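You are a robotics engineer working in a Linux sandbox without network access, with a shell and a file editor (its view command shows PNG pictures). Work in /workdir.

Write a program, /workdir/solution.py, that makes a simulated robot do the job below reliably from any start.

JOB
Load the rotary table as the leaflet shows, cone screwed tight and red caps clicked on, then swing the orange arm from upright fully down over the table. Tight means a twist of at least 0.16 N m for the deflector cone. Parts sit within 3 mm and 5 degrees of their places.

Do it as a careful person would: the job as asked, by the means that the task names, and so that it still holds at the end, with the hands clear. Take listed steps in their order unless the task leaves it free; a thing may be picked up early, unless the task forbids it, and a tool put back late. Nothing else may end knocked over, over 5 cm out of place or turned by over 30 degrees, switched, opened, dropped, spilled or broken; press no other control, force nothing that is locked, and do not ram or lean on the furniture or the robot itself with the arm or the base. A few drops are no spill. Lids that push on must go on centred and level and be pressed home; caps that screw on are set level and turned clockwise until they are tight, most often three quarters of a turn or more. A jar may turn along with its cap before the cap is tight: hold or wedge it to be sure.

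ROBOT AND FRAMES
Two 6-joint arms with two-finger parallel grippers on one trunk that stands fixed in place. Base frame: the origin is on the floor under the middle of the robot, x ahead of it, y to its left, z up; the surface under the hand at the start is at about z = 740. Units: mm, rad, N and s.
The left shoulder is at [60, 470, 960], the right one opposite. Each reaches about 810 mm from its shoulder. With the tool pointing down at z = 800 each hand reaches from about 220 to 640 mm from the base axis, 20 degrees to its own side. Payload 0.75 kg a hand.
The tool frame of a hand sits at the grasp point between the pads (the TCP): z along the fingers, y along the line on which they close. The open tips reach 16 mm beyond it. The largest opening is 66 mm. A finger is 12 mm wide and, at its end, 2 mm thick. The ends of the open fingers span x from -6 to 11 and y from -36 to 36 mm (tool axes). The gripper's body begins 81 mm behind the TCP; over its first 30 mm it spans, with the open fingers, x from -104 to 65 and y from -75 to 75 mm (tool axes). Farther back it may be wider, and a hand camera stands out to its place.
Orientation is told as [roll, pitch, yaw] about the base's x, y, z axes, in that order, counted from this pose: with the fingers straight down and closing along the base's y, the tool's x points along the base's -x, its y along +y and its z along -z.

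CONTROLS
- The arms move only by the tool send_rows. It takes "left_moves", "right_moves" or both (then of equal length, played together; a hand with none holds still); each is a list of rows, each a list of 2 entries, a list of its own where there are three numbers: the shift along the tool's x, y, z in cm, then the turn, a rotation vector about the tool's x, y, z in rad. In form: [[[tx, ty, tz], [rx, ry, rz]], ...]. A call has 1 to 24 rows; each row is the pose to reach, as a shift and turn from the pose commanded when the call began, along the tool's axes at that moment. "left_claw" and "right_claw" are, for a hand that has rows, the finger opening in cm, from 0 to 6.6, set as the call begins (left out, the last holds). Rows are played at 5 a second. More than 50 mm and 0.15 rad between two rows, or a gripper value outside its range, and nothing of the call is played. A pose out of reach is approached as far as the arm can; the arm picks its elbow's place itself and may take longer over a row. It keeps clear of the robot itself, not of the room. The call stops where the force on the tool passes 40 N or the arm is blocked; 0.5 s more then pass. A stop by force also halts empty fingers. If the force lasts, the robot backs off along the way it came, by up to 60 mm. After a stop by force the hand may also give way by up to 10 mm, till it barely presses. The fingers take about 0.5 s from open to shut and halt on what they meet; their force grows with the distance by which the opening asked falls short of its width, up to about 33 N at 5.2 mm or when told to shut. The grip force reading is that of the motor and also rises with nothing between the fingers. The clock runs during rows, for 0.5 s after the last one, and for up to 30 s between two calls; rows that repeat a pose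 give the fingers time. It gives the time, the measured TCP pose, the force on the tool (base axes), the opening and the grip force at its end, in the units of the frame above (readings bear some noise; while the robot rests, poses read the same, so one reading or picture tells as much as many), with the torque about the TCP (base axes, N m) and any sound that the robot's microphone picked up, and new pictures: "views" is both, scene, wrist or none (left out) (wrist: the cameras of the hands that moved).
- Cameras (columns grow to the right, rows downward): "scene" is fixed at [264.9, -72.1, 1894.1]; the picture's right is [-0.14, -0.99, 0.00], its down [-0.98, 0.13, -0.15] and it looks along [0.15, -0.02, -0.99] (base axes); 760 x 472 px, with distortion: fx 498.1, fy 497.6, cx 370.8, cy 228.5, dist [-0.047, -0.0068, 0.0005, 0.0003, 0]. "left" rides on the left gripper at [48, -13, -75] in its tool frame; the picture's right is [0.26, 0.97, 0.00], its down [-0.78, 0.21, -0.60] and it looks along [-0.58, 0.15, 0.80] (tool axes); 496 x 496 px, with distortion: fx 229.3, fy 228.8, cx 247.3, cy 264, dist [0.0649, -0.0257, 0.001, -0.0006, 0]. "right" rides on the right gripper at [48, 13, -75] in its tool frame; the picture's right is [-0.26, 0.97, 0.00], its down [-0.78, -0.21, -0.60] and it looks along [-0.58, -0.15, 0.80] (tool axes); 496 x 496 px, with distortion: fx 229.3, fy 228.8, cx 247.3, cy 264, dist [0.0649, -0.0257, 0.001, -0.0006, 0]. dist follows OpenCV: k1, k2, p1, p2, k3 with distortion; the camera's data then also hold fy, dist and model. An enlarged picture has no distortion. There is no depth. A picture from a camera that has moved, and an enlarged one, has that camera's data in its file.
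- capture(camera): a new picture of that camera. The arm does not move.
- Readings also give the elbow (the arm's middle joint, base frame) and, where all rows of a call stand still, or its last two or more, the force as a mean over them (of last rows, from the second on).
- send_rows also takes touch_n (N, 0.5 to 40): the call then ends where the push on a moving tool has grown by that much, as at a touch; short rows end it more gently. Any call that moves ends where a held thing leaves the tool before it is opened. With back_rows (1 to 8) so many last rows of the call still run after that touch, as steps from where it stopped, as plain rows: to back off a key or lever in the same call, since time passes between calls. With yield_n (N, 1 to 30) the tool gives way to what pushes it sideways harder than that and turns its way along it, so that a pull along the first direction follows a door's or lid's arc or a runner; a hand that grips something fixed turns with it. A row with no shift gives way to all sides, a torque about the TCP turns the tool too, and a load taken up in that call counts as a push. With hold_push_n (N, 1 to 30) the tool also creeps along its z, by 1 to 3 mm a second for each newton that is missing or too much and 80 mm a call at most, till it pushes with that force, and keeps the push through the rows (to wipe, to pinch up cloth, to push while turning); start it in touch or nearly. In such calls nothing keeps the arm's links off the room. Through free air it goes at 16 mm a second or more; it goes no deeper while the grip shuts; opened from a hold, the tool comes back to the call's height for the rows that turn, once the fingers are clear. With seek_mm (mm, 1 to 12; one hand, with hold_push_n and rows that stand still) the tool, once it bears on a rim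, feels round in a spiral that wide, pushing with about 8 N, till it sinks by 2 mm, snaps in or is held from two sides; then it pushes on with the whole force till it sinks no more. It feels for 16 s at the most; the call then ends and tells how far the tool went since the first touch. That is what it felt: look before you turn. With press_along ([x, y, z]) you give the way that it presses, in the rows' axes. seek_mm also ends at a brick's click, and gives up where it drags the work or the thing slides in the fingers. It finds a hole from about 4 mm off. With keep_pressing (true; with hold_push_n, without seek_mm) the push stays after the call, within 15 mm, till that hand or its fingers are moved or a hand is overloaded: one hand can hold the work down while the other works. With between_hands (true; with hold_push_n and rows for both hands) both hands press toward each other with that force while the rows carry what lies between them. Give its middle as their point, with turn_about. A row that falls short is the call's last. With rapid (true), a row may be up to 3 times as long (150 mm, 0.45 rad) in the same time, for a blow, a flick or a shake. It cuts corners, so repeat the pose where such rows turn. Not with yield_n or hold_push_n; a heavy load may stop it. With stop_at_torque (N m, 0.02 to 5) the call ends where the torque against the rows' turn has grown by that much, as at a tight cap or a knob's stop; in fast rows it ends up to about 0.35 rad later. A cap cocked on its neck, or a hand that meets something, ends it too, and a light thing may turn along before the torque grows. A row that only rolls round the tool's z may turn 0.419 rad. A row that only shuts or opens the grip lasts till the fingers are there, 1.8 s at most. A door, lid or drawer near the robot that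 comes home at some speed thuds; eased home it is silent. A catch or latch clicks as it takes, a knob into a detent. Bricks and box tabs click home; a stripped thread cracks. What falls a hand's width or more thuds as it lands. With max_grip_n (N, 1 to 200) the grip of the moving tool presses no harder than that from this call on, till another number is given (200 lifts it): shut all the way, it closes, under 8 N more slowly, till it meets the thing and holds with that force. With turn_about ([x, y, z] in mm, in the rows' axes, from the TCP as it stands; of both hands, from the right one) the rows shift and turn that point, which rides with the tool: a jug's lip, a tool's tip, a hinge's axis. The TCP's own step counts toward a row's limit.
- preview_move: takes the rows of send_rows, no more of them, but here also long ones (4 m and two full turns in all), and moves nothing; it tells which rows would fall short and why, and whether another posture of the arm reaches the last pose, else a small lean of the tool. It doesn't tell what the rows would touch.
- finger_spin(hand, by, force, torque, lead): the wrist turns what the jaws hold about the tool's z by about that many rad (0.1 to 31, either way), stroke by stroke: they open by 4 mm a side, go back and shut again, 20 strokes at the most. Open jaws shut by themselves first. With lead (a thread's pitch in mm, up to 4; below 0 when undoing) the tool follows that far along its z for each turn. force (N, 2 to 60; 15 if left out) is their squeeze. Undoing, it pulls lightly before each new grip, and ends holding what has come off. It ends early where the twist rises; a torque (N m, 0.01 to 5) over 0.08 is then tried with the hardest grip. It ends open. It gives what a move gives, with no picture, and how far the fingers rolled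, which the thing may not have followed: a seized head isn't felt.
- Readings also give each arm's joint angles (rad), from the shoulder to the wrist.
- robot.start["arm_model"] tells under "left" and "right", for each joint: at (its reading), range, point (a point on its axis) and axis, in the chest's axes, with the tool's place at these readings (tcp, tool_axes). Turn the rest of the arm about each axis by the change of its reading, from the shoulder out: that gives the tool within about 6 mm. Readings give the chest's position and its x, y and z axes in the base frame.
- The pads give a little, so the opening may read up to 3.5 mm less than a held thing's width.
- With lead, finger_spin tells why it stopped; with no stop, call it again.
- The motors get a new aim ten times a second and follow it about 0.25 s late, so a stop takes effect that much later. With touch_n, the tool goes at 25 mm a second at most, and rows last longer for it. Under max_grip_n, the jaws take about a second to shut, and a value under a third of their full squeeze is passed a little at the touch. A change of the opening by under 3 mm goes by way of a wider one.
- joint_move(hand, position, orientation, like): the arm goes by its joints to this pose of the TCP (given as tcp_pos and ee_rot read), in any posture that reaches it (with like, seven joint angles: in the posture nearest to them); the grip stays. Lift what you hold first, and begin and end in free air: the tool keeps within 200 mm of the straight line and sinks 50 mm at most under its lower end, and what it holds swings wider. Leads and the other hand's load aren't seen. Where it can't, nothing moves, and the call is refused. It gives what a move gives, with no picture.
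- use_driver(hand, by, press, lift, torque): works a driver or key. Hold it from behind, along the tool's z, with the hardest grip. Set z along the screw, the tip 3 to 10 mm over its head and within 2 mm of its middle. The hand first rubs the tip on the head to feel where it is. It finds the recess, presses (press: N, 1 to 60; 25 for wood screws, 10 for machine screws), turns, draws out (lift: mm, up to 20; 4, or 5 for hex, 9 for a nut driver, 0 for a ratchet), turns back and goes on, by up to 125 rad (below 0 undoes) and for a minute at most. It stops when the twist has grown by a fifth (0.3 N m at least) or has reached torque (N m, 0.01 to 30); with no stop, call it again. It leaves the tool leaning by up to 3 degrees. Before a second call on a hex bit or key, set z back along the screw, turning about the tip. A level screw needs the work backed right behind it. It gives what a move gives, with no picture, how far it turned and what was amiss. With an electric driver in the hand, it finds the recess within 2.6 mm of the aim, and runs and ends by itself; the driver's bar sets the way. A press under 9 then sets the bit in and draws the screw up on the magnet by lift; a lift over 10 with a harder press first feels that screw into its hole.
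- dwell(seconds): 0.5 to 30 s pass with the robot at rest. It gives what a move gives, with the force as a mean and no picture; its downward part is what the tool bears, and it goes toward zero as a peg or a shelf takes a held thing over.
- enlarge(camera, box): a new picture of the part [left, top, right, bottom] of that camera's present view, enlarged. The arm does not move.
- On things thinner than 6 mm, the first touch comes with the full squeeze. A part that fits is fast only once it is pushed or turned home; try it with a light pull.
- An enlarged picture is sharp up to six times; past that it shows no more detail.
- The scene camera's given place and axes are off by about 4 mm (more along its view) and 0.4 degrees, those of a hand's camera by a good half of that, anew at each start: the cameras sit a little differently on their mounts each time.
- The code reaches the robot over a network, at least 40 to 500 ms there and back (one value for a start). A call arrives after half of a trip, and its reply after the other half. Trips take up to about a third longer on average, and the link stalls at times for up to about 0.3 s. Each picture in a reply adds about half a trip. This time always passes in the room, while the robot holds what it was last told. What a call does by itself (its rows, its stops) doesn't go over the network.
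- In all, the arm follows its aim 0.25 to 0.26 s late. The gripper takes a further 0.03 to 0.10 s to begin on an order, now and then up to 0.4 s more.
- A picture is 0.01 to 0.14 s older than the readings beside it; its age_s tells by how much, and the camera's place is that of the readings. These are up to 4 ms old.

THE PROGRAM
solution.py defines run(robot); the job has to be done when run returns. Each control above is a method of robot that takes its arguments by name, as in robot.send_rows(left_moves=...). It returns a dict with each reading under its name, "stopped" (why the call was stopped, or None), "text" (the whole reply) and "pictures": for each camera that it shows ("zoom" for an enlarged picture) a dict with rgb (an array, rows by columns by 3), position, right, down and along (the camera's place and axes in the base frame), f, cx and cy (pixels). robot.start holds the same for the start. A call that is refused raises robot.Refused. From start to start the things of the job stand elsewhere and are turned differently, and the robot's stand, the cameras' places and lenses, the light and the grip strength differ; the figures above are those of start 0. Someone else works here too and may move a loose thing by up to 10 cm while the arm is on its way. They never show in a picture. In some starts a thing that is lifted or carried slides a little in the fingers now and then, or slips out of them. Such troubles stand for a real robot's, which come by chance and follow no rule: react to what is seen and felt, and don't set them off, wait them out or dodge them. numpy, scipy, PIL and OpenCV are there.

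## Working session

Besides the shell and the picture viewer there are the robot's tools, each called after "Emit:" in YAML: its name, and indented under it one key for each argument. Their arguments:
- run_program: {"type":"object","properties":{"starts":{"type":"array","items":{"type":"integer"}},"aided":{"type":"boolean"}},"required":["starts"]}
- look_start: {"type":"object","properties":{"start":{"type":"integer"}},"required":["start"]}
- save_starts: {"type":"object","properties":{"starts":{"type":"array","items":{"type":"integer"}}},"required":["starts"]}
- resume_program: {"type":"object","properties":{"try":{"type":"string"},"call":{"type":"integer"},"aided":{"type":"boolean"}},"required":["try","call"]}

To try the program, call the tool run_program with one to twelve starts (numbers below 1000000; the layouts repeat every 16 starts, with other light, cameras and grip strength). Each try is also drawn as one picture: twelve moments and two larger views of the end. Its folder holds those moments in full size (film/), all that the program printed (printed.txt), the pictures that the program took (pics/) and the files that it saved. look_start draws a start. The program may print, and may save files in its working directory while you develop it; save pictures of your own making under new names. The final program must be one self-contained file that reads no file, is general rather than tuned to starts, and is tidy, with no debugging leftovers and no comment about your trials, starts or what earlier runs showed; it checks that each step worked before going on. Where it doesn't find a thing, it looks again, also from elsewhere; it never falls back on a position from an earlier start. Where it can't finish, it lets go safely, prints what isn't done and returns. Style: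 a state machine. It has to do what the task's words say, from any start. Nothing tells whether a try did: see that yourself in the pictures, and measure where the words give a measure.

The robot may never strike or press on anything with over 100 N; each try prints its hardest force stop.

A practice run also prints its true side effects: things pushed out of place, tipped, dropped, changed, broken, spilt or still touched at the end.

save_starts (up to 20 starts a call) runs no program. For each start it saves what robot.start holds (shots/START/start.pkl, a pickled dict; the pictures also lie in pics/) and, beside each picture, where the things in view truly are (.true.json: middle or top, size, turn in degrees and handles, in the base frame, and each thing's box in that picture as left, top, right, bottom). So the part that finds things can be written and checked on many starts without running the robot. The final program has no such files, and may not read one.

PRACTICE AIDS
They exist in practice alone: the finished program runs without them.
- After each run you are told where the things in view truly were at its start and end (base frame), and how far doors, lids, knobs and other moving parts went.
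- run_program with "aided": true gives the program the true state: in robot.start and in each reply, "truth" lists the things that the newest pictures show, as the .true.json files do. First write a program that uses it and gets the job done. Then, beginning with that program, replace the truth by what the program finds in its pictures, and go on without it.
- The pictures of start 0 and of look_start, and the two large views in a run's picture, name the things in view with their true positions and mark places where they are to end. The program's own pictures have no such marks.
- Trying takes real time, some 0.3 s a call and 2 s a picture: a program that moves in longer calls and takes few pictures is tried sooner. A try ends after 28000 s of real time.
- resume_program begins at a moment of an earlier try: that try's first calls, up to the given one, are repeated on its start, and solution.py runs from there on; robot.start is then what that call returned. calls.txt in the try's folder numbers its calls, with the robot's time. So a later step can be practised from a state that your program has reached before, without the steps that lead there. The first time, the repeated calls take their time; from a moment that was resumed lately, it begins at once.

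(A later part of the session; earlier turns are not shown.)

Emit:
run_program:
  starts: [0,1,2,3,4,5,6,7,8,9,10,11]

```text
start 0: the program ran to its end; ended at 9 s after 13 calls; force stops 0; side effects: none; picture: runs/012_start0/film.png
truly, at the start (base frame, mm): arbor middle [354.0, 44.0, 768.0], turned -14.0 degrees; large gear middle [695.0, -500.0, 748.0], turned -118.0 degrees; arbor middle [328.0, -18.0, 768.0], turned 71.0 degrees; small gear middle [385.0, -637.0, 748.0], turned -23.0 degrees; arbor middle [339.0, -181.0, 768.0], turned 46.0 degrees; large gear middle [722.0, -254.0, 748.0], turned -57.0 degrees; arbor middle [576.0, 112.0, 772.0], turned 161.0 degrees; small gear middle [346.0, -510.0, 748.0], turned -12.0 degrees; arbor middle [466.0, -32.0, 768.0], turned -35.0 degrees; large gear middle [342.0, -357.0, 748.0], turned -127.0 degrees; arbor middle [361.0, 147.0, 750.0], turned 39.0 degrees; small gear middle [363.0, -235.0, 748.0], turned -128.0 degrees; mask cap middle [434.0, 243.0, 750.0], turned 149.0 degrees; mask cap middle [519.0, 161.0, 750.0], turned 11.0 degrees; mask cap middle [532.0, -19.0, 750.0], turned -173.0 degrees; mask cap middle [658.0, -97.0, 750.0], turned 24.0 degrees
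truly, at the end (base frame, mm): arbor middle [354.0, 44.0, 768.0], turned -14.0 degrees; large gear middle [695.0, -500.0, 748.0], turned -118.0 degrees; arbor middle [328.0, -18.0, 768.0], turned 71.0 degrees; small gear middle [385.0, -637.0, 748.0], turned -23.0 degrees; arbor middle [339.0, -181.0, 768.0], turned 46.0 degrees; large gear middle [722.0, -254.0, 748.0], turned -57.0 degrees; arbor middle [576.0, 112.0, 772.0], turned 161.0 degrees; small gear middle [346.0, -510.0, 748.0], turned -12.0 degrees; arbor middle [466.0, -32.0, 768.0], turned -35.0 degrees; large gear middle [342.0, -357.0, 748.0], turned -127.0 degrees; arbor middle [361.0, 147.0, 750.0], turned 39.0 degrees; small gear middle [363.0, -235.0, 748.0], turned -128.0 degrees; mask cap middle [434.0, 243.0, 750.0], turned 149.0 degrees; mask cap middle [519.0, 161.0, 750.0], turned 11.0 degrees; mask cap middle [532.0, -19.0, 750.0], turned -173.0 degrees; mask cap middle [658.0, -97.0, 750.0], turned 24.0 degrees

start 1: the program ran to its end; ended at 5 s after 13 calls; force stops 0; side effects: none; picture: runs/012_start1/film.png
truly, at the start (base frame, mm): arbor middle [542.0, -55.0, 772.0], turned 61.0 degrees; large gear middle [664.0, -332.0, 748.0], turned 53.0 degrees; arbor middle [282.0, -421.0, 768.0], turned -54.0 degrees; small gear middle [295.0, -345.0, 748.0], turned -164.0 degrees; arbor middle [464.0, 113.0, 768.0], turned 63.0 degrees; large gear middle [607.0, -552.0, 748.0], turned -169.0 degrees; arbor middle [291.0, -160.0, 768.0], turned -77.0 degrees; small gear middle [456.0, -822.0, 748.0], turned 172.0 degrees; arbor middle [513.0, -159.0, 772.0], turned -92.0 degrees; large gear middle [417.0, -641.0, 752.0], turned -78.0 degrees; arbor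 middle [639.0, 105.0, 768.0], turned 44.0 degrees; small gear middle [306.0, -542.0, 748.0], turned 29.0 degrees; mask cap middle [279.0, -19.0, 750.0], turned -80.0 degrees; mask cap middle [571.0, 115.0, 750.0], turned 145.0 degrees; mask cap middle [301.0, -267.0, 750.0], turned -122.0 degrees; mask cap middle [293.0, -95.0, 750.0], turned -174.0 degrees
truly, at the end (base frame, mm): arbor middle [542.0, -55.0, 772.0], turned 61.0 degrees; large gear middle [664.0, -332.0, 748.0], turned 53.0 degrees; arbor middle [282.0, -421.0, 768.0], turned -54.0 degrees; small gear middle [295.0, -345.0, 748.0], turned -164.0 degrees; arbor middle [464.0, 113.0, 768.0], turned 63.0 degrees; large gear middle [607.0, -552.0, 748.0], turned -169.0 degrees; arbor middle [291.0, -160.0, 768.0], turned -77.0 degrees; small gear middle [456.0, -822.0, 748.0], turned 172.0 degrees; arbor middle [513.0, -159.0, 772.0], turned -92.0 degrees; large gear middle [417.0, -641.0, 752.0], turned -78.0 degrees; arbor middle [639.0, 105.0, 768.0], turned 44.0 degrees; small gear middle [306.0, -542.0, 748.0], turned 29.0 degrees; mask cap middle [279.0, -19.0, 750.0], turned -80.0 degrees; mask cap middle [571.0, 115.0, 750.0], turned 145.0 degrees; mask cap middle [301.0, -267.0, 750.0], turned -122.0 degrees; mask cap middle [293.0, -95.0, 750.0], turned -174.0 degrees

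start 2: the program ran to its end; ended at 5 s after 13 calls; force stops 0; side effects: none; picture: runs/012_start2/film.png
truly, at the start (base frame, mm): arbor middle [523.0, 127.0, 772.0], turned 3.0 degrees; large gear middle [576.0, -523.0, 748.0], turned -15.0 degrees; arbor middle [349.0, -72.0, 768.0], turned 42.0 degrees; small gear middle [305.0, -655.0, 748.0], turned 120.0 degrees; arbor middle [285.0, -21.0, 768.0], turned 174.0 degrees; large gear middle [312.0, -354.0, 748.0], turned 127.0 degrees; arbor middle [287.0, 141.0, 768.0], turned 131.0 degrees; small gear middle [289.0, -269.0, 748.0], turned 128.0 degrees; arbor middle [647.0, -127.0, 768.0], turned 10.0 degrees; large gear middle [546.0, -408.0, 748.0], turned -133.0 degrees; arbor middle [558.0, 197.0, 768.0], turned -142.0 degrees; small gear middle [455.0, -611.0, 752.0], turned 57.0 degrees; mask cap middle [528.0, 32.0, 754.0], turned -124.0 degrees; mask cap middle [672.0, 87.0, 750.0], turned 137.0 degrees; mask cap middle [636.0, 174.0, 750.0], turned -54.0 degrees; mask cap middle [421.0, 145.0, 750.0], turned 124.0 degrees
truly, at the end (base frame, mm): arbor middle [523.0, 127.0, 772.0], turned 3.0 degrees; large gear middle [576.0, -523.0, 748.0], turned -15.0 degrees; arbor middle [349.0, -72.0, 768.0], turned 42.0 degrees; small gear middle [305.0, -655.0, 748.0], turned 120.0 degrees; arbor middle [285.0, -21.0, 768.0], turned 174.0 degrees; large gear middle [312.0, -354.0, 748.0], turned 127.0 degrees; arbor middle [287.0, 141.0, 768.0], turned 131.0 degrees; small gear middle [289.0, -269.0, 748.0], turned 128.0 degrees; arbor middle [647.0, -127.0, 768.0], turned 10.0 degrees; large gear middle [546.0, -408.0, 748.0], turned -133.0 degrees; arbor middle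 [558.0, 197.0, 768.0], turned -142.0 degrees; small gear middle [455.0, -611.0, 752.0], turned 57.0 degrees; mask cap middle [528.0, 32.0, 754.0], turned -124.0 degrees; mask cap middle [672.0, 87.0, 750.0], turned 137.0 degrees; mask cap middle [636.0, 174.0, 750.0], turned -54.0 degrees; mask cap middle [421.0, 145.0, 750.0], turned 124.0 degrees

start 3: the program ran to its end; ended at 6 s after 13 calls; force stops 0; side effects: none; picture: runs/012_start3/film.png
truly, at the start (base frame, mm): arbor middle [612.0, -148.0, 772.0], turned -125.0 degrees; large gear middle [615.0, -392.0, 748.0], turned -85.0 degrees; arbor middle [311.0, -2.0, 750.0], turned -108.0 degrees; small gear middle [577.0, -562.0, 748.0], turned 90.0 degrees; arbor middle [367.0, -157.0, 768.0], turned 31.0 degrees; large gear middle [298.0, -510.0, 748.0], turned -154.0 degrees; arbor middle [454.0, -19.0, 768.0], turned -126.0 degrees; small gear middle [587.0, -656.0, 748.0], turned 90.0 degrees; arbor middle [426.0, 55.0, 768.0], turned 111.0 degrees; large gear middle [726.0, -447.0, 748.0], turned -60.0 degrees; arbor middle [281.0, -108.0, 768.0], turned -118.0 degrees; small gear middle [327.0, -798.0, 748.0], turned 125.0 degrees; mask cap middle [390.0, 114.0, 750.0], turned 60.0 degrees; mask cap middle [291.0, -291.0, 750.0], turned -90.0 degrees; mask cap middle [293.0, -231.0, 750.0], turned 17.0 degrees; mask cap middle [296.0, 27.0, 750.0], turned 127.0 degrees
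truly, at the end (base frame, mm): arbor middle [612.0, -148.0, 772.0], turned -125.0 degrees; large gear middle [615.0, -392.0, 748.0], turned -85.0 degrees; arbor middle [311.0, -2.0, 750.0], turned -108.0 degrees; small gear middle [577.0, -562.0, 748.0], turned 90.0 degrees; arbor middle [367.0, -157.0, 768.0], turned 31.0 degrees; large gear middle [298.0, -510.0, 748.0], turned -154.0 degrees; arbor middle [454.0, -19.0, 768.0], turned -126.0 degrees; small gear middle [587.0, -656.0, 748.0], turned 90.0 degrees; arbor middle [426.0, 55.0, 768.0], turned 111.0 degrees; large gear middle [726.0, -447.0, 748.0], turned -60.0 degrees; arbor middle [281.0, -108.0, 768.0], turned -118.0 degrees; small gear middle [327.0, -798.0, 748.0], turned 125.0 degrees; mask cap middle [390.0, 114.0, 750.0], turned 60.0 degrees; mask cap middle [291.0, -291.0, 750.0], turned -90.0 degrees; mask cap middle [293.0, -231.0, 750.0], turned 17.0 degrees; mask cap middle [296.0, 27.0, 750.0], turned 127.0 degrees

start 4: the program ran to its end; ended at 10 s after 13 calls; force stops 0; side effects: none; picture: runs/012_start4/film.png
truly, at the start (base frame, mm): arbor middle [465.0, 128.0, 768.0], turned 143.0 degrees; large gear middle [397.0, -698.0, 752.0], turned 169.0 degrees; arbor middle [404.0, 54.0, 750.0], turned 11.0 degrees; small gear middle [571.0, -552.0, 748.0], turned 58.0 degrees; arbor middle [649.0, -125.0, 768.0], turned -98.0 degrees; large gear middle [567.0, -702.0, 748.0], turned 144.0 degrees; arbor middle [306.0, -66.0, 768.0], turned 95.0 degrees; small gear middle [648.0, -468.0, 748.0], turned -161.0 degrees; arbor middle [588.0, -31.0, 772.0], turned -91.0 degrees; large gear middle [349.0, -604.0, 752.0], turned -173.0 degrees; arbor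 middle [292.0, 19.0, 768.0], turned -5.0 degrees; small gear middle [461.0, -637.0, 752.0], turned 70.0 degrees; mask cap middle [375.0, 79.0, 750.0], turned -144.0 degrees; mask cap middle [515.0, 118.0, 750.0], turned -116.0 degrees; mask cap middle [636.0, -178.0, 750.0], turned 38.0 degrees; mask cap middle [508.0, 12.0, 754.0], turned 140.0 degrees
truly, at the end (base frame, mm): arbor middle [465.0, 128.0, 768.0], turned 143.0 degrees; large gear middle [397.0, -698.0, 752.0], turned 169.0 degrees; arbor middle [404.0, 54.0, 750.0], turned 11.0 degrees; small gear middle [571.0, -552.0, 748.0], turned 58.0 degrees; arbor middle [649.0, -125.0, 768.0], turned -98.0 degrees; large gear middle [567.0, -702.0, 748.0], turned 144.0 degrees; arbor middle [306.0, -66.0, 768.0], turned 95.0 degrees; small gear middle [648.0, -468.0, 748.0], turned -161.0 degrees; arbor middle [588.0, -31.0, 772.0], turned -91.0 degrees; large gear middle [349.0, -604.0, 752.0], turned -173.0 degrees; arbor middle [292.0, 19.0, 768.0], turned -5.0 degrees; small gear middle [461.0, -637.0, 752.0], turned 70.0 degrees; mask cap middle [375.0, 79.0, 750.0], turned -144.0 degrees; mask cap middle [515.0, 118.0, 750.0], turned -116.0 degrees; mask cap middle [636.0, -178.0, 750.0], turned 38.0 degrees; mask cap middle [508.0, 12.0, 754.0], turned 140.0 degrees

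start 5: the program ran to its end; ended at 10 s after 13 calls; force stops 0; side effects: none; picture: runs/012_start5/film.png
truly, at the start (base frame, mm): arbor middle [403.0, 130.0, 768.0], turned -88.0 degrees; large gear middle [552.0, -615.0, 748.0], turned -4.0 degrees; arbor middle [661.0, 42.0, 768.0], turned 6.0 degrees; small gear middle [432.0, -510.0, 752.0], turned -68.0 degrees; arbor middle [499.0, 1.0, 772.0], turned -112.0 degrees; large gear middle [336.0, -509.0, 752.0], turned 11.0 degrees; arbor middle [289.0, -250.0, 768.0], turned 72.0 degrees; small gear middle [647.0, -335.0, 748.0], turned -8.0 degrees; arbor middle [673.0, -149.0, 768.0], turned -13.0 degrees; large gear middle [319.0, -595.0, 752.0], turned 65.0 degrees; arbor middle [509.0, 149.0, 768.0], turned 65.0 degrees; small gear middle [578.0, -681.0, 748.0], turned 98.0 degrees; mask cap middle [283.0, -73.0, 750.0], turned 165.0 degrees; mask cap middle [377.0, 44.0, 750.0], turned 111.0 degrees; mask cap middle [296.0, -360.0, 750.0], turned 90.0 degrees; mask cap middle [659.0, -275.0, 750.0], turned 65.0 degrees
truly, at the end (base frame, mm): arbor middle [403.0, 130.0, 768.0], turned -88.0 degrees; large gear middle [552.0, -615.0, 748.0], turned -4.0 degrees; arbor middle [661.0, 42.0, 768.0], turned 6.0 degrees; small gear middle [432.0, -510.0, 752.0], turned -68.0 degrees; arbor middle [499.0, 1.0, 772.0], turned -112.0 degrees; large gear middle [336.0, -509.0, 752.0], turned 11.0 degrees; arbor middle [289.0, -250.0, 768.0], turned 72.0 degrees; small gear middle [647.0, -335.0, 748.0], turned -8.0 degrees; arbor middle [673.0, -149.0, 768.0], turned -13.0 degrees; large gear middle [319.0, -595.0, 752.0], turned 65.0 degrees; arbor middle [509.0, 149.0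, 768.0], turned 65.0 degrees; small gear middle [578.0, -681.0, 748.0], turned 98.0 degrees; mask cap middle [283.0, -73.0, 750.0], turned 165.0 degrees; mask cap middle [377.0, 44.0, 750.0], turned 111.0 degrees; mask cap middle [296.0, -360.0, 750.0], turned 90.0 degrees; mask cap middle [659.0, -275.0, 750.0], turned 65.0 degrees

start 6: the program ran to its end; ended at 7 s after 13 calls; force stops 0; side effects: none; picture: runs/012_start6/film.png
truly, at the start (base frame, mm): arbor middle [446.0, 86.0, 768.0], turned 61.0 degrees; large gear middle [710.0, -481.0, 748.0], turned -80.0 degrees; arbor middle [296.0, -250.0, 768.0], turned 65.0 degrees; small gear middle [283.0, -348.0, 748.0], turned 151.0 degrees; arbor middle [461.0, -175.0, 768.0], turned 50.0 degrees; large gear middle [510.0, -684.0, 748.0], turned -81.0 degrees; arbor middle [407.0, 33.0, 768.0], turned 151.0 degrees; small gear middle [298.0, -562.0, 752.0], turned 73.0 degrees; arbor middle [613.0, -172.0, 768.0], turned -93.0 degrees; large gear middle [624.0, -559.0, 748.0], turned 96.0 degrees; arbor middle [330.0, 33.0, 768.0], turned -25.0 degrees; small gear middle [445.0, -790.0, 748.0], turned -81.0 degrees; mask cap middle [489.0, -11.0, 754.0], turned -123.0 degrees; mask cap middle [683.0, -420.0, 750.0], turned 30.0 degrees; mask cap middle [643.0, -95.0, 750.0], turned 145.0 degrees; mask cap middle [535.0, -106.0, 754.0], turned -166.0 degrees
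truly, at the end (base frame, mm): arbor middle [446.0, 86.0, 768.0], turned 61.0 degrees; large gear middle [710.0, -481.0, 748.0], turned -80.0 degrees; arbor middle [296.0, -250.0, 768.0], turned 65.0 degrees; small gear middle [283.0, -348.0, 748.0], turned 151.0 degrees; arbor middle [461.0, -175.0, 768.0], turned 50.0 degrees; large gear middle [510.0, -684.0, 748.0], turned -81.0 degrees; arbor middle [407.0, 33.0, 768.0], turned 151.0 degrees; small gear middle [298.0, -562.0, 752.0], turned 73.0 degrees; arbor middle [613.0, -172.0, 768.0], turned -93.0 degrees; large gear middle [624.0, -559.0, 748.0], turned 96.0 degrees; arbor middle [330.0, 33.0, 768.0], turned -25.0 degrees; small gear middle [445.0, -790.0, 748.0], turned -81.0 degrees; mask cap middle [489.0, -11.0, 754.0], turned -123.0 degrees; mask cap middle [683.0, -420.0, 750.0], turned 30.0 degrees; mask cap middle [643.0, -95.0, 750.0], turned 145.0 degrees; mask cap middle [535.0, -106.0, 754.0], turned -166.0 degrees

start 7: the program ran to its end; ended at 9 s after 13 calls; force stops 0; side effects: none; picture: runs/012_start7/film.png
truly, at the start (base frame, mm): arbor middle [294.0, 140.0, 768.0], turned 97.0 degrees; large gear middle [287.0, -210.0, 748.0], turned 78.0 degrees; arbor middle [446.0, 144.0, 768.0], turned 144.0 degrees; small gear middle [551.0, -651.0, 748.0], turned 8.0 degrees; arbor middle [549.0, -29.0, 768.0], turned -117.0 degrees; large gear middle [655.0, -376.0, 748.0], turned 63.0 degrees; arbor middle [635.0, 96.0, 768.0], turned 92.0 degrees; small gear middle [656.0, -260.0, 748.0], turned 50.0 degrees; arbor middle [502.0, 115.0, 772.0], turned -58.0 degrees; large gear middle [414.0, -560.0, 752.0], turned 113.0 degrees; arbor middle [516.0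, 25.0, 772.0], turned 125.0 degrees; small gear middle [559.0, -501.0, 748.0], turned -103.0 degrees; mask cap middle [324.0, 196.0, 750.0], turned 94.0 degrees; mask cap middle [507.0, 254.0, 750.0], turned 46.0 degrees; mask cap middle [651.0, 174.0, 750.0], turned -61.0 degrees; mask cap middle [439.0, 226.0, 750.0], turned 166.0 degrees
truly, at the end (base frame, mm): arbor middle [294.0, 140.0, 768.0], turned 97.0 degrees; large gear middle [287.0, -210.0, 748.0], turned 78.0 degrees; arbor middle [446.0, 144.0, 768.0], turned 144.0 degrees; small gear middle [551.0, -651.0, 748.0], turned 8.0 degrees; arbor middle [549.0, -29.0, 768.0], turned -117.0 degrees; large gear middle [655.0, -376.0, 748.0], turned 63.0 degrees; arbor middle [635.0, 96.0, 768.0], turned 92.0 degrees; small gear middle [656.0, -260.0, 748.0], turned 50.0 degrees; arbor middle [502.0, 115.0, 772.0], turned -58.0 degrees; large gear middle [414.0, -560.0, 752.0], turned 113.0 degrees; arbor middle [516.0, 25.0, 772.0], turned 125.0 degrees; small gear middle [559.0, -501.0, 748.0], turned -103.0 degrees; mask cap middle [324.0, 196.0, 750.0], turned 94.0 degrees; mask cap middle [507.0, 254.0, 750.0], turned 46.0 degrees; mask cap middle [651.0, 174.0, 750.0], turned -61.0 degrees; mask cap middle [439.0, 226.0, 750.0], turned 166.0 degrees

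start 8: the program ran to its end; ended at 5 s after 13 calls; force stops 0; side effects: none; picture: runs/012_start8/film.png
truly, at the start (base frame, mm): arbor middle [306.0, -78.0, 768.0], turned -108.0 degrees; large gear middle [291.0, -501.0, 748.0], turned 144.0 degrees; arbor middle [572.0, 240.0, 772.0], turned -17.0 degrees; small gear middle [390.0, -414.0, 752.0], turned 117.0 degrees; arbor middle [368.0, 142.0, 777.0], turned 81.0 degrees; large gear middle [556.0, -627.0, 748.0], turned -69.0 degrees; arbor middle [413.0, 33.0, 750.0], turned -118.0 degrees; small gear middle [299.0, -199.0, 748.0], turned 134.0 degrees; arbor middle [293.0, -123.0, 768.0], turned 161.0 degrees; large gear middle [700.0, -324.0, 748.0], turned 171.0 degrees; arbor middle [616.0, 294.0, 768.0], turned 129.0 degrees; small gear middle [682.0, -451.0, 748.0], turned -128.0 degrees; mask cap middle [291.0, 94.0, 750.0], turned 49.0 degrees; mask cap middle [438.0, 299.0, 750.0], turned -56.0 degrees; mask cap middle [548.0, 293.0, 750.0], turned 59.0 degrees; mask cap middle [295.0, 166.0, 750.0], turned -34.0 degrees
truly, at the end (base frame, mm): arbor middle [306.0, -78.0, 768.0], turned -108.0 degrees; large gear middle [291.0, -501.0, 748.0], turned 144.0 degrees; arbor middle [572.0, 240.0, 772.0], turned -17.0 degrees; small gear middle [390.0, -414.0, 752.0], turned 117.0 degrees; arbor middle [368.0, 142.0, 777.0], turned 81.0 degrees; large gear middle [556.0, -627.0, 748.0], turned -69.0 degrees; arbor middle [413.0, 33.0, 750.0], turned -118.0 degrees; small gear middle [299.0, -199.0, 748.0], turned 134.0 degrees; arbor middle [293.0, -123.0, 768.0], turned 161.0 degrees; large gear middle [700.0, -324.0, 748.0], turned 171.0 degrees; arbor middle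 [616.0, 294.0, 768.0], turned 129.0 degrees; small gear middle [682.0, -451.0, 748.0], turned -128.0 degrees; mask cap middle [291.0, 94.0, 750.0], turned 49.0 degrees; mask cap middle [438.0, 299.0, 750.0], turned -56.0 degrees; mask cap middle [548.0, 293.0, 750.0], turned 59.0 degrees; mask cap middle [295.0, 166.0, 750.0], turned -34.0 degrees

start 9: the program ran to its end; ended at 13 s after 13 calls; force stops 0; side effects: none; picture: runs/012_start9/film.png
truly, at the start (base frame, mm): arbor middle [446.0, 174.0, 768.0], turned 111.0 degrees; large gear middle [313.0, -161.0, 748.0], turned 28.0 degrees; arbor middle [291.0, 43.0, 768.0], turned 106.0 degrees; small gear middle [385.0, -486.0, 752.0], turned -102.0 degrees; arbor middle [381.0, 286.0, 768.0], turned -106.0 degrees; large gear middle [612.0, -271.0, 748.0], turned 144.0 degrees; arbor middle [309.0, 243.0, 768.0], turned 164.0 degrees; small gear middle [563.0, -512.0, 748.0], turned 0.0 degrees; arbor middle [486.0, 20.0, 768.0], turned 32.0 degrees; large gear middle [365.0, -317.0, 752.0], turned -27.0 degrees; arbor middle [308.0, 132.0, 768.0], turned -41.0 degrees; small gear middle [504.0, -603.0, 748.0], turned 40.0 degrees; mask cap middle [489.0, 199.0, 754.0], turned 20.0 degrees; mask cap middle [296.0, -1.0, 750.0], turned -87.0 degrees; mask cap middle [605.0, -57.0, 750.0], turned -159.0 degrees; mask cap middle [655.0, -51.0, 750.0], turned 115.0 degrees
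truly, at the end (base frame, mm): arbor middle [446.0, 174.0, 768.0], turned 111.0 degrees; large gear middle [313.0, -161.0, 748.0], turned 28.0 degrees; arbor middle [291.0, 43.0, 768.0], turned 106.0 degrees; small gear middle [385.0, -486.0, 752.0], turned -102.0 degrees; arbor middle [381.0, 286.0, 768.0], turned -106.0 degrees; large gear middle [612.0, -271.0, 748.0], turned 144.0 degrees; arbor middle [309.0, 243.0, 768.0], turned 164.0 degrees; small gear middle [563.0, -512.0, 748.0], turned 0.0 degrees; arbor middle [486.0, 20.0, 768.0], turned 32.0 degrees; large gear middle [365.0, -317.0, 752.0], turned -27.0 degrees; arbor middle [308.0, 132.0, 768.0], turned -41.0 degrees; small gear middle [504.0, -603.0, 748.0], turned 40.0 degrees; mask cap middle [489.0, 199.0, 754.0], turned 20.0 degrees; mask cap middle [296.0, -1.0, 750.0], turned -87.0 degrees; mask cap middle [605.0, -57.0, 750.0], turned -159.0 degrees; mask cap middle [655.0, -51.0, 750.0], turned 115.0 degrees

start 10: the program ran to its end; ended at 6 s after 13 calls; force stops 0; side effects: none; picture: runs/012_start10/film.png
truly, at the start (base frame, mm): arbor middle [448.0, 66.0, 768.0], turned 156.0 degrees; large gear middle [648.0, -264.0, 748.0], turned -156.0 degrees; arbor middle [309.0, -58.0, 768.0], turned 126.0 degrees; small gear middle [463.0, -526.0, 752.0], turned -145.0 degrees; arbor middle [461.0, 304.0, 768.0], turned -83.0 degrees; large gear middle [685.0, -485.0, 748.0], turned -122.0 degrees; arbor middle [637.0, -50.0, 768.0], turned 166.0 degrees; small gear middle [549.0, -446.0, 748.0], turned 28.0 degrees; arbor middle [287.0, 94.0, 768.0], turned 68.0 degrees; large gear middle [288.0, -340.0, 748.0], turned 1.0 degrees; arbor middle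 [416.0, 196.0, 750.0], turned 59.0 degrees; small gear middle [664.0, -376.0, 748.0], turned 102.0 degrees; mask cap middle [644.0, 222.0, 750.0], turned -119.0 degrees; mask cap middle [433.0, 257.0, 750.0], turned 53.0 degrees; mask cap middle [287.0, 13.0, 750.0], turned 163.0 degrees; mask cap middle [523.0, 265.0, 750.0], turned 140.0 degrees
truly, at the end (base frame, mm): arbor middle [448.0, 66.0, 768.0], turned 156.0 degrees; large gear middle [648.0, -264.0, 748.0], turned -156.0 degrees; arbor middle [309.0, -58.0, 768.0], turned 126.0 degrees; small gear middle [463.0, -526.0, 752.0], turned -145.0 degrees; arbor middle [461.0, 304.0, 768.0], turned -83.0 degrees; large gear middle [685.0, -485.0, 748.0], turned -122.0 degrees; arbor middle [637.0, -50.0, 768.0], turned 166.0 degrees; small gear middle [549.0, -446.0, 748.0], turned 28.0 degrees; arbor middle [287.0, 94.0, 768.0], turned 68.0 degrees; large gear middle [288.0, -340.0, 748.0], turned 1.0 degrees; arbor middle [416.0, 196.0, 750.0], turned 59.0 degrees; small gear middle [664.0, -376.0, 748.0], turned 102.0 degrees; mask cap middle [644.0, 222.0, 750.0], turned -119.0 degrees; mask cap middle [433.0, 257.0, 750.0], turned 53.0 degrees; mask cap middle [287.0, 13.0, 750.0], turned 163.0 degrees; mask cap middle [523.0, 265.0, 750.0], turned 140.0 degrees

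start 11: the program ran to its end; ended at 10 s after 13 calls; force stops 0; side effects: none; picture: runs/012_start11/film.png
truly, at the start (base frame, mm): arbor middle [288.0, -122.0, 768.0], turned 85.0 degrees; large gear middle [341.0, -827.0, 748.0], turned 115.0 degrees; arbor middle [664.0, -132.0, 768.0], turned -49.0 degrees; small gear middle [454.0, -682.0, 752.0], turned -139.0 degrees; arbor middle [502.0, -26.0, 772.0], turned 48.0 degrees; large gear middle [364.0, -682.0, 752.0], turned -19.0 degrees; arbor middle [440.0, -120.0, 768.0], turned -55.0 degrees; small gear middle [323.0, -444.0, 748.0], turned -88.0 degrees; arbor middle [291.0, -295.0, 768.0], turned -39.0 degrees; large gear middle [631.0, -433.0, 748.0], turned 154.0 degrees; arbor middle [284.0, -38.0, 768.0], turned -100.0 degrees; small gear middle [598.0, -694.0, 748.0], turned 140.0 degrees; mask cap middle [615.0, -247.0, 750.0], turned -116.0 degrees; mask cap middle [431.0, 88.0, 750.0], turned 54.0 degrees; mask cap middle [303.0, -221.0, 750.0], turned 35.0 degrees; mask cap middle [620.0, -188.0, 750.0], turned 166.0 degrees
truly, at the end (base frame, mm): arbor middle [288.0, -122.0, 768.0], turned 85.0 degrees; large gear middle [341.0, -827.0, 748.0], turned 115.0 degrees; arbor middle [664.0, -132.0, 768.0], turned -49.0 degrees; small gear middle [454.0, -682.0, 752.0], turned -139.0 degrees; arbor middle [502.0, -26.0, 772.0], turned 48.0 degrees; large gear middle [364.0, -682.0, 752.0], turned -19.0 degrees; arbor middle [440.0, -120.0, 768.0], turned -55.0 degrees; small gear middle [323.0, -444.0, 748.0], turned -88.0 degrees; arbor middle [291.0, -295.0, 768.0], turned -39.0 degrees; large gear middle [631.0, -433.0, 748.0], turned 154.0 degrees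; arbor middle [284.0, -38.0, 768.0], turned -100.0 degrees; small gear middle [598.0, -694.0, 748.0], turned 140.0 degrees; mask cap middle [615.0, -247.0, 750.0], turned -116.0 degrees; mask cap middle [431.0, 88.0, 750.0], turned 54.0 degrees; mask cap middle [303.0, -221.0, 750.0], turned 35.0 degrees; mask cap middle [620.0, -188.0, 750.0], turned 166.0 degrees
```

Emit:
run_program:
  starts: [12,13,14,15]

```text
start 12: the program ran to its end; ended at 5 s after 13 calls; force stops 0; side effects: none; picture: runs/013_start12/film.png
truly, at the start (base frame, mm): arbor middle [295.0, 47.0, 768.0], turned -115.0 degrees; large gear middle [296.0, -559.0, 748.0], turned 157.0 degrees; arbor middle [578.0, -185.0, 768.0], turned -79.0 degrees; small gear middle [284.0, -379.0, 748.0], turned 97.0 degrees; arbor middle [556.0, -30.0, 772.0], turned -98.0 degrees; large gear middle [692.0, -387.0, 748.0], turned -96.0 degrees; arbor middle [482.0, 127.0, 768.0], turned -167.0 degrees; small gear middle [639.0, -506.0, 748.0], turned -58.0 degrees; arbor middle [602.0, -230.0, 768.0], turned -105.0 degrees; large gear middle [297.0, -648.0, 748.0], turned 154.0 degrees; arbor middle [409.0, -167.0, 768.0], turned 162.0 degrees; small gear middle [619.0, -615.0, 748.0], turned -36.0 degrees; mask cap middle [633.0, -164.0, 750.0], turned 171.0 degrees; mask cap middle [387.0, 52.0, 750.0], turned -78.0 degrees; mask cap middle [290.0, -268.0, 750.0], turned -132.0 degrees; mask cap middle [544.0, 100.0, 750.0], turned -66.0 degrees
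truly, at the end (base frame, mm): arbor middle [295.0, 47.0, 768.0], turned -115.0 degrees; large gear middle [296.0, -559.0, 748.0], turned 157.0 degrees; arbor middle [578.0, -185.0, 768.0], turned -79.0 degrees; small gear middle [284.0, -379.0, 748.0], turned 97.0 degrees; arbor middle [556.0, -30.0, 772.0], turned -98.0 degrees; large gear middle [692.0, -387.0, 748.0], turned -96.0 degrees; arbor middle [482.0, 127.0, 768.0], turned -167.0 degrees; small gear middle [639.0, -506.0, 748.0], turned -58.0 degrees; arbor middle [602.0, -230.0, 768.0], turned -105.0 degrees; large gear middle [297.0, -648.0, 748.0], turned 154.0 degrees; arbor middle [409.0, -167.0, 768.0], turned 162.0 degrees; small gear middle [619.0, -615.0, 748.0], turned -36.0 degrees; mask cap middle [633.0, -164.0, 750.0], turned 171.0 degrees; mask cap middle [387.0, 52.0, 750.0], turned -78.0 degrees; mask cap middle [290.0, -268.0, 750.0], turned -132.0 degrees; mask cap middle [544.0, 100.0, 750.0], turned -66.0 degrees

start 13: the program ran to its end; ended at 9 s after 13 calls; force stops 0; side effects: none; picture: runs/013_start13/film.png
truly, at the start (base frame, mm): arbor middle [530.0, 200.0, 772.0], turned -14.0 degrees; large gear middle [610.0, -359.0, 748.0], turned 84.0 degrees; arbor middle [287.0, -74.0, 768.0], turned -133.0 degrees; small gear middle [402.0, -378.0, 752.0], turned -68.0 degrees; arbor middle [357.0, -255.0, 768.0], turned 129.0 degrees; large gear middle [671.0, -199.0, 748.0], turned 143.0 degrees; arbor middle [446.0, 20.0, 768.0], turned 143.0 degrees; small gear middle [299.0, -335.0, 748.0], turned -47.0 degrees; arbor middle [331.0, -68.0, 768.0], turned -14.0 degrees; large gear middle [637.0, -513.0, 748.0], turned 83.0 degrees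; arbor middle [435.0, 258.0, 768.0], turned -97.0 degrees; small gear middle [397.0, -606.0, 748.0], turned 32.0 degrees; mask cap middle [565.0, 150.0, 754.0], turned -142.0 degrees; mask cap middle [460.0, 205.0, 750.0], turned 73.0 degrees; mask cap middle [581.0, 33.0, 750.0], turned -153.0 degrees; mask cap middle [652.0, 158.0, 750.0], turned 114.0 degrees
truly, at the end (base frame, mm): arbor middle [530.0, 200.0, 772.0], turned -14.0 degrees; large gear middle [610.0, -359.0, 748.0], turned 84.0 degrees; arbor middle [287.0, -74.0, 768.0], turned -133.0 degrees; small gear middle [402.0, -378.0, 752.0], turned -68.0 degrees; arbor middle [357.0, -255.0, 768.0], turned 129.0 degrees; large gear middle [671.0, -199.0, 748.0], turned 143.0 degrees; arbor middle [446.0, 20.0, 768.0], turned 143.0 degrees; small gear middle [299.0, -335.0, 748.0], turned -47.0 degrees; arbor middle [331.0, -68.0, 768.0], turned -14.0 degrees; large gear middle [637.0, -513.0, 748.0], turned 83.0 degrees; arbor middle [435.0, 258.0, 768.0], turned -97.0 degrees; small gear middle [397.0, -606.0, 748.0], turned 32.0 degrees; mask cap middle [565.0, 150.0, 754.0], turned -142.0 degrees; mask cap middle [460.0, 205.0, 750.0], turned 73.0 degrees; mask cap middle [581.0, 33.0, 750.0], turned -153.0 degrees; mask cap middle [652.0, 158.0, 750.0], turned 114.0 degrees

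start 14: the program ran to its end; ended at 7 s after 13 calls; force stops 0; side effects: none; picture: runs/013_start14/film.png
truly, at the start (base frame, mm): arbor middle [497.0, 243.0, 768.0], turned 60.0 degrees; large gear middle [559.0, -657.0, 748.0], turned 171.0 degrees; arbor middle [643.0, -132.0, 768.0], turned -171.0 degrees; arbor middle [487.0, -76.0, 768.0], turned 179.0 degrees; large gear middle [741.0, -377.0, 748.0], turned -157.0 degrees; arbor middle [653.0, -19.0, 768.0], turned 96.0 degrees; small gear middle [378.0, -544.0, 752.0], turned -149.0 degrees; arbor middle [310.0, 155.0, 768.0], turned -50.0 degrees; large gear middle [302.0, -620.0, 748.0], turned 5.0 degrees; arbor middle [333.0, -286.0, 768.0], turned 133.0 degrees; small gear middle [303.0, -455.0, 748.0], turned 14.0 degrees; mask cap middle [300.0, -125.0, 750.0], turned 155.0 degrees; mask cap middle [290.0, -216.0, 750.0], turned -12.0 degrees; mask cap middle [276.0, -70.0, 750.0], turned 12.0 degrees; mask cap middle [650.0, -74.0, 750.0], turned 81.0 degrees; mask cap middle [436.0, -81.0, 750.0], turned 59.0 degrees
truly, at the end (base frame, mm): arbor middle [497.0, 243.0, 768.0], turned 60.0 degrees; large gear middle [559.0, -657.0, 748.0], turned 171.0 degrees; arbor middle [643.0, -132.0, 768.0], turned -171.0 degrees; arbor middle [487.0, -76.0, 768.0], turned 179.0 degrees; large gear middle [741.0, -377.0, 748.0], turned -157.0 degrees; arbor middle [653.0, -19.0, 768.0], turned 96.0 degrees; small gear middle [378.0, -544.0, 752.0], turned -149.0 degrees; arbor middle [310.0, 155.0, 768.0], turned -50.0 degrees; large gear middle [302.0, -620.0, 748.0], turned 5.0 degrees; arbor middle [333.0, -286.0, 768.0], turned 133.0 degrees; small gear middle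 [303.0, -455.0, 748.0], turned 14.0 degrees; mask cap middle [300.0, -125.0, 750.0], turned 155.0 degrees; mask cap middle [290.0, -216.0, 750.0], turned -12.0 degrees; mask cap middle [276.0, -70.0, 750.0], turned 12.0 degrees; mask cap middle [650.0, -74.0, 750.0], turned 81.0 degrees; mask cap middle [436.0, -81.0, 750.0], turned 59.0 degrees

start 15: the program ran to its end; ended at 12 s after 13 calls; force stops 0; side effects: none; picture: runs/013_start15/film.png
truly, at the start (base frame, mm): arbor middle [493.0, 35.0, 754.0], turned 76.0 degrees; large gear middle [606.0, -489.0, 748.0], turned -73.0 degrees; arbor middle [485.0, -171.0, 768.0], turned -33.0 degrees; small gear middle [667.0, -326.0, 748.0], turned -168.0 degrees; arbor middle [466.0, -38.0, 768.0], turned 53.0 degrees; large gear middle [300.0, -684.0, 748.0], turned 1.0 degrees; arbor middle [292.0, -198.0, 768.0], turned 94.0 degrees; small gear middle [465.0, -625.0, 752.0], turned -89.0 degrees; arbor middle [584.0, -255.0, 768.0], turned 98.0 degrees; large gear middle [590.0, -639.0, 748.0], turned -118.0 degrees; arbor middle [520.0, 84.0, 768.0], turned 175.0 degrees; small gear middle [301.0, -407.0, 748.0], turned 17.0 degrees; mask cap middle [392.0, 82.0, 750.0], turned 143.0 degrees; mask cap middle [631.0, 119.0, 750.0], turned 76.0 degrees; mask cap middle [568.0, 9.0, 754.0], turned -85.0 degrees; mask cap middle [573.0, -94.0, 754.0], turned -139.0 degrees
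truly, at the end (base frame, mm): arbor middle [493.0, 35.0, 754.0], turned 76.0 degrees; large gear middle [606.0, -489.0, 748.0], turned -73.0 degrees; arbor middle [485.0, -171.0, 768.0], turned -33.0 degrees; small gear middle [667.0, -326.0, 748.0], turned -168.0 degrees; arbor middle [466.0, -38.0, 768.0], turned 53.0 degrees; large gear middle [300.0, -684.0, 748.0], turned 1.0 degrees; arbor middle [292.0, -198.0, 768.0], turned 94.0 degrees; small gear middle [465.0, -625.0, 752.0], turned -89.0 degrees; arbor middle [584.0, -255.0, 768.0], turned 98.0 degrees; large gear middle [590.0, -639.0, 748.0], turned -118.0 degrees; arbor middle [520.0, 84.0, 768.0], turned 175.0 degrees; small gear middle [301.0, -407.0, 748.0], turned 17.0 degrees; mask cap middle [392.0, 82.0, 750.0], turned 143.0 degrees; mask cap middle [631.0, 119.0, 750.0], turned 76.0 degrees; mask cap middle [568.0, 9.0, 754.0], turned -85.0 degrees; mask cap middle [573.0, -94.0, 754.0], turned -139.0 degrees
```

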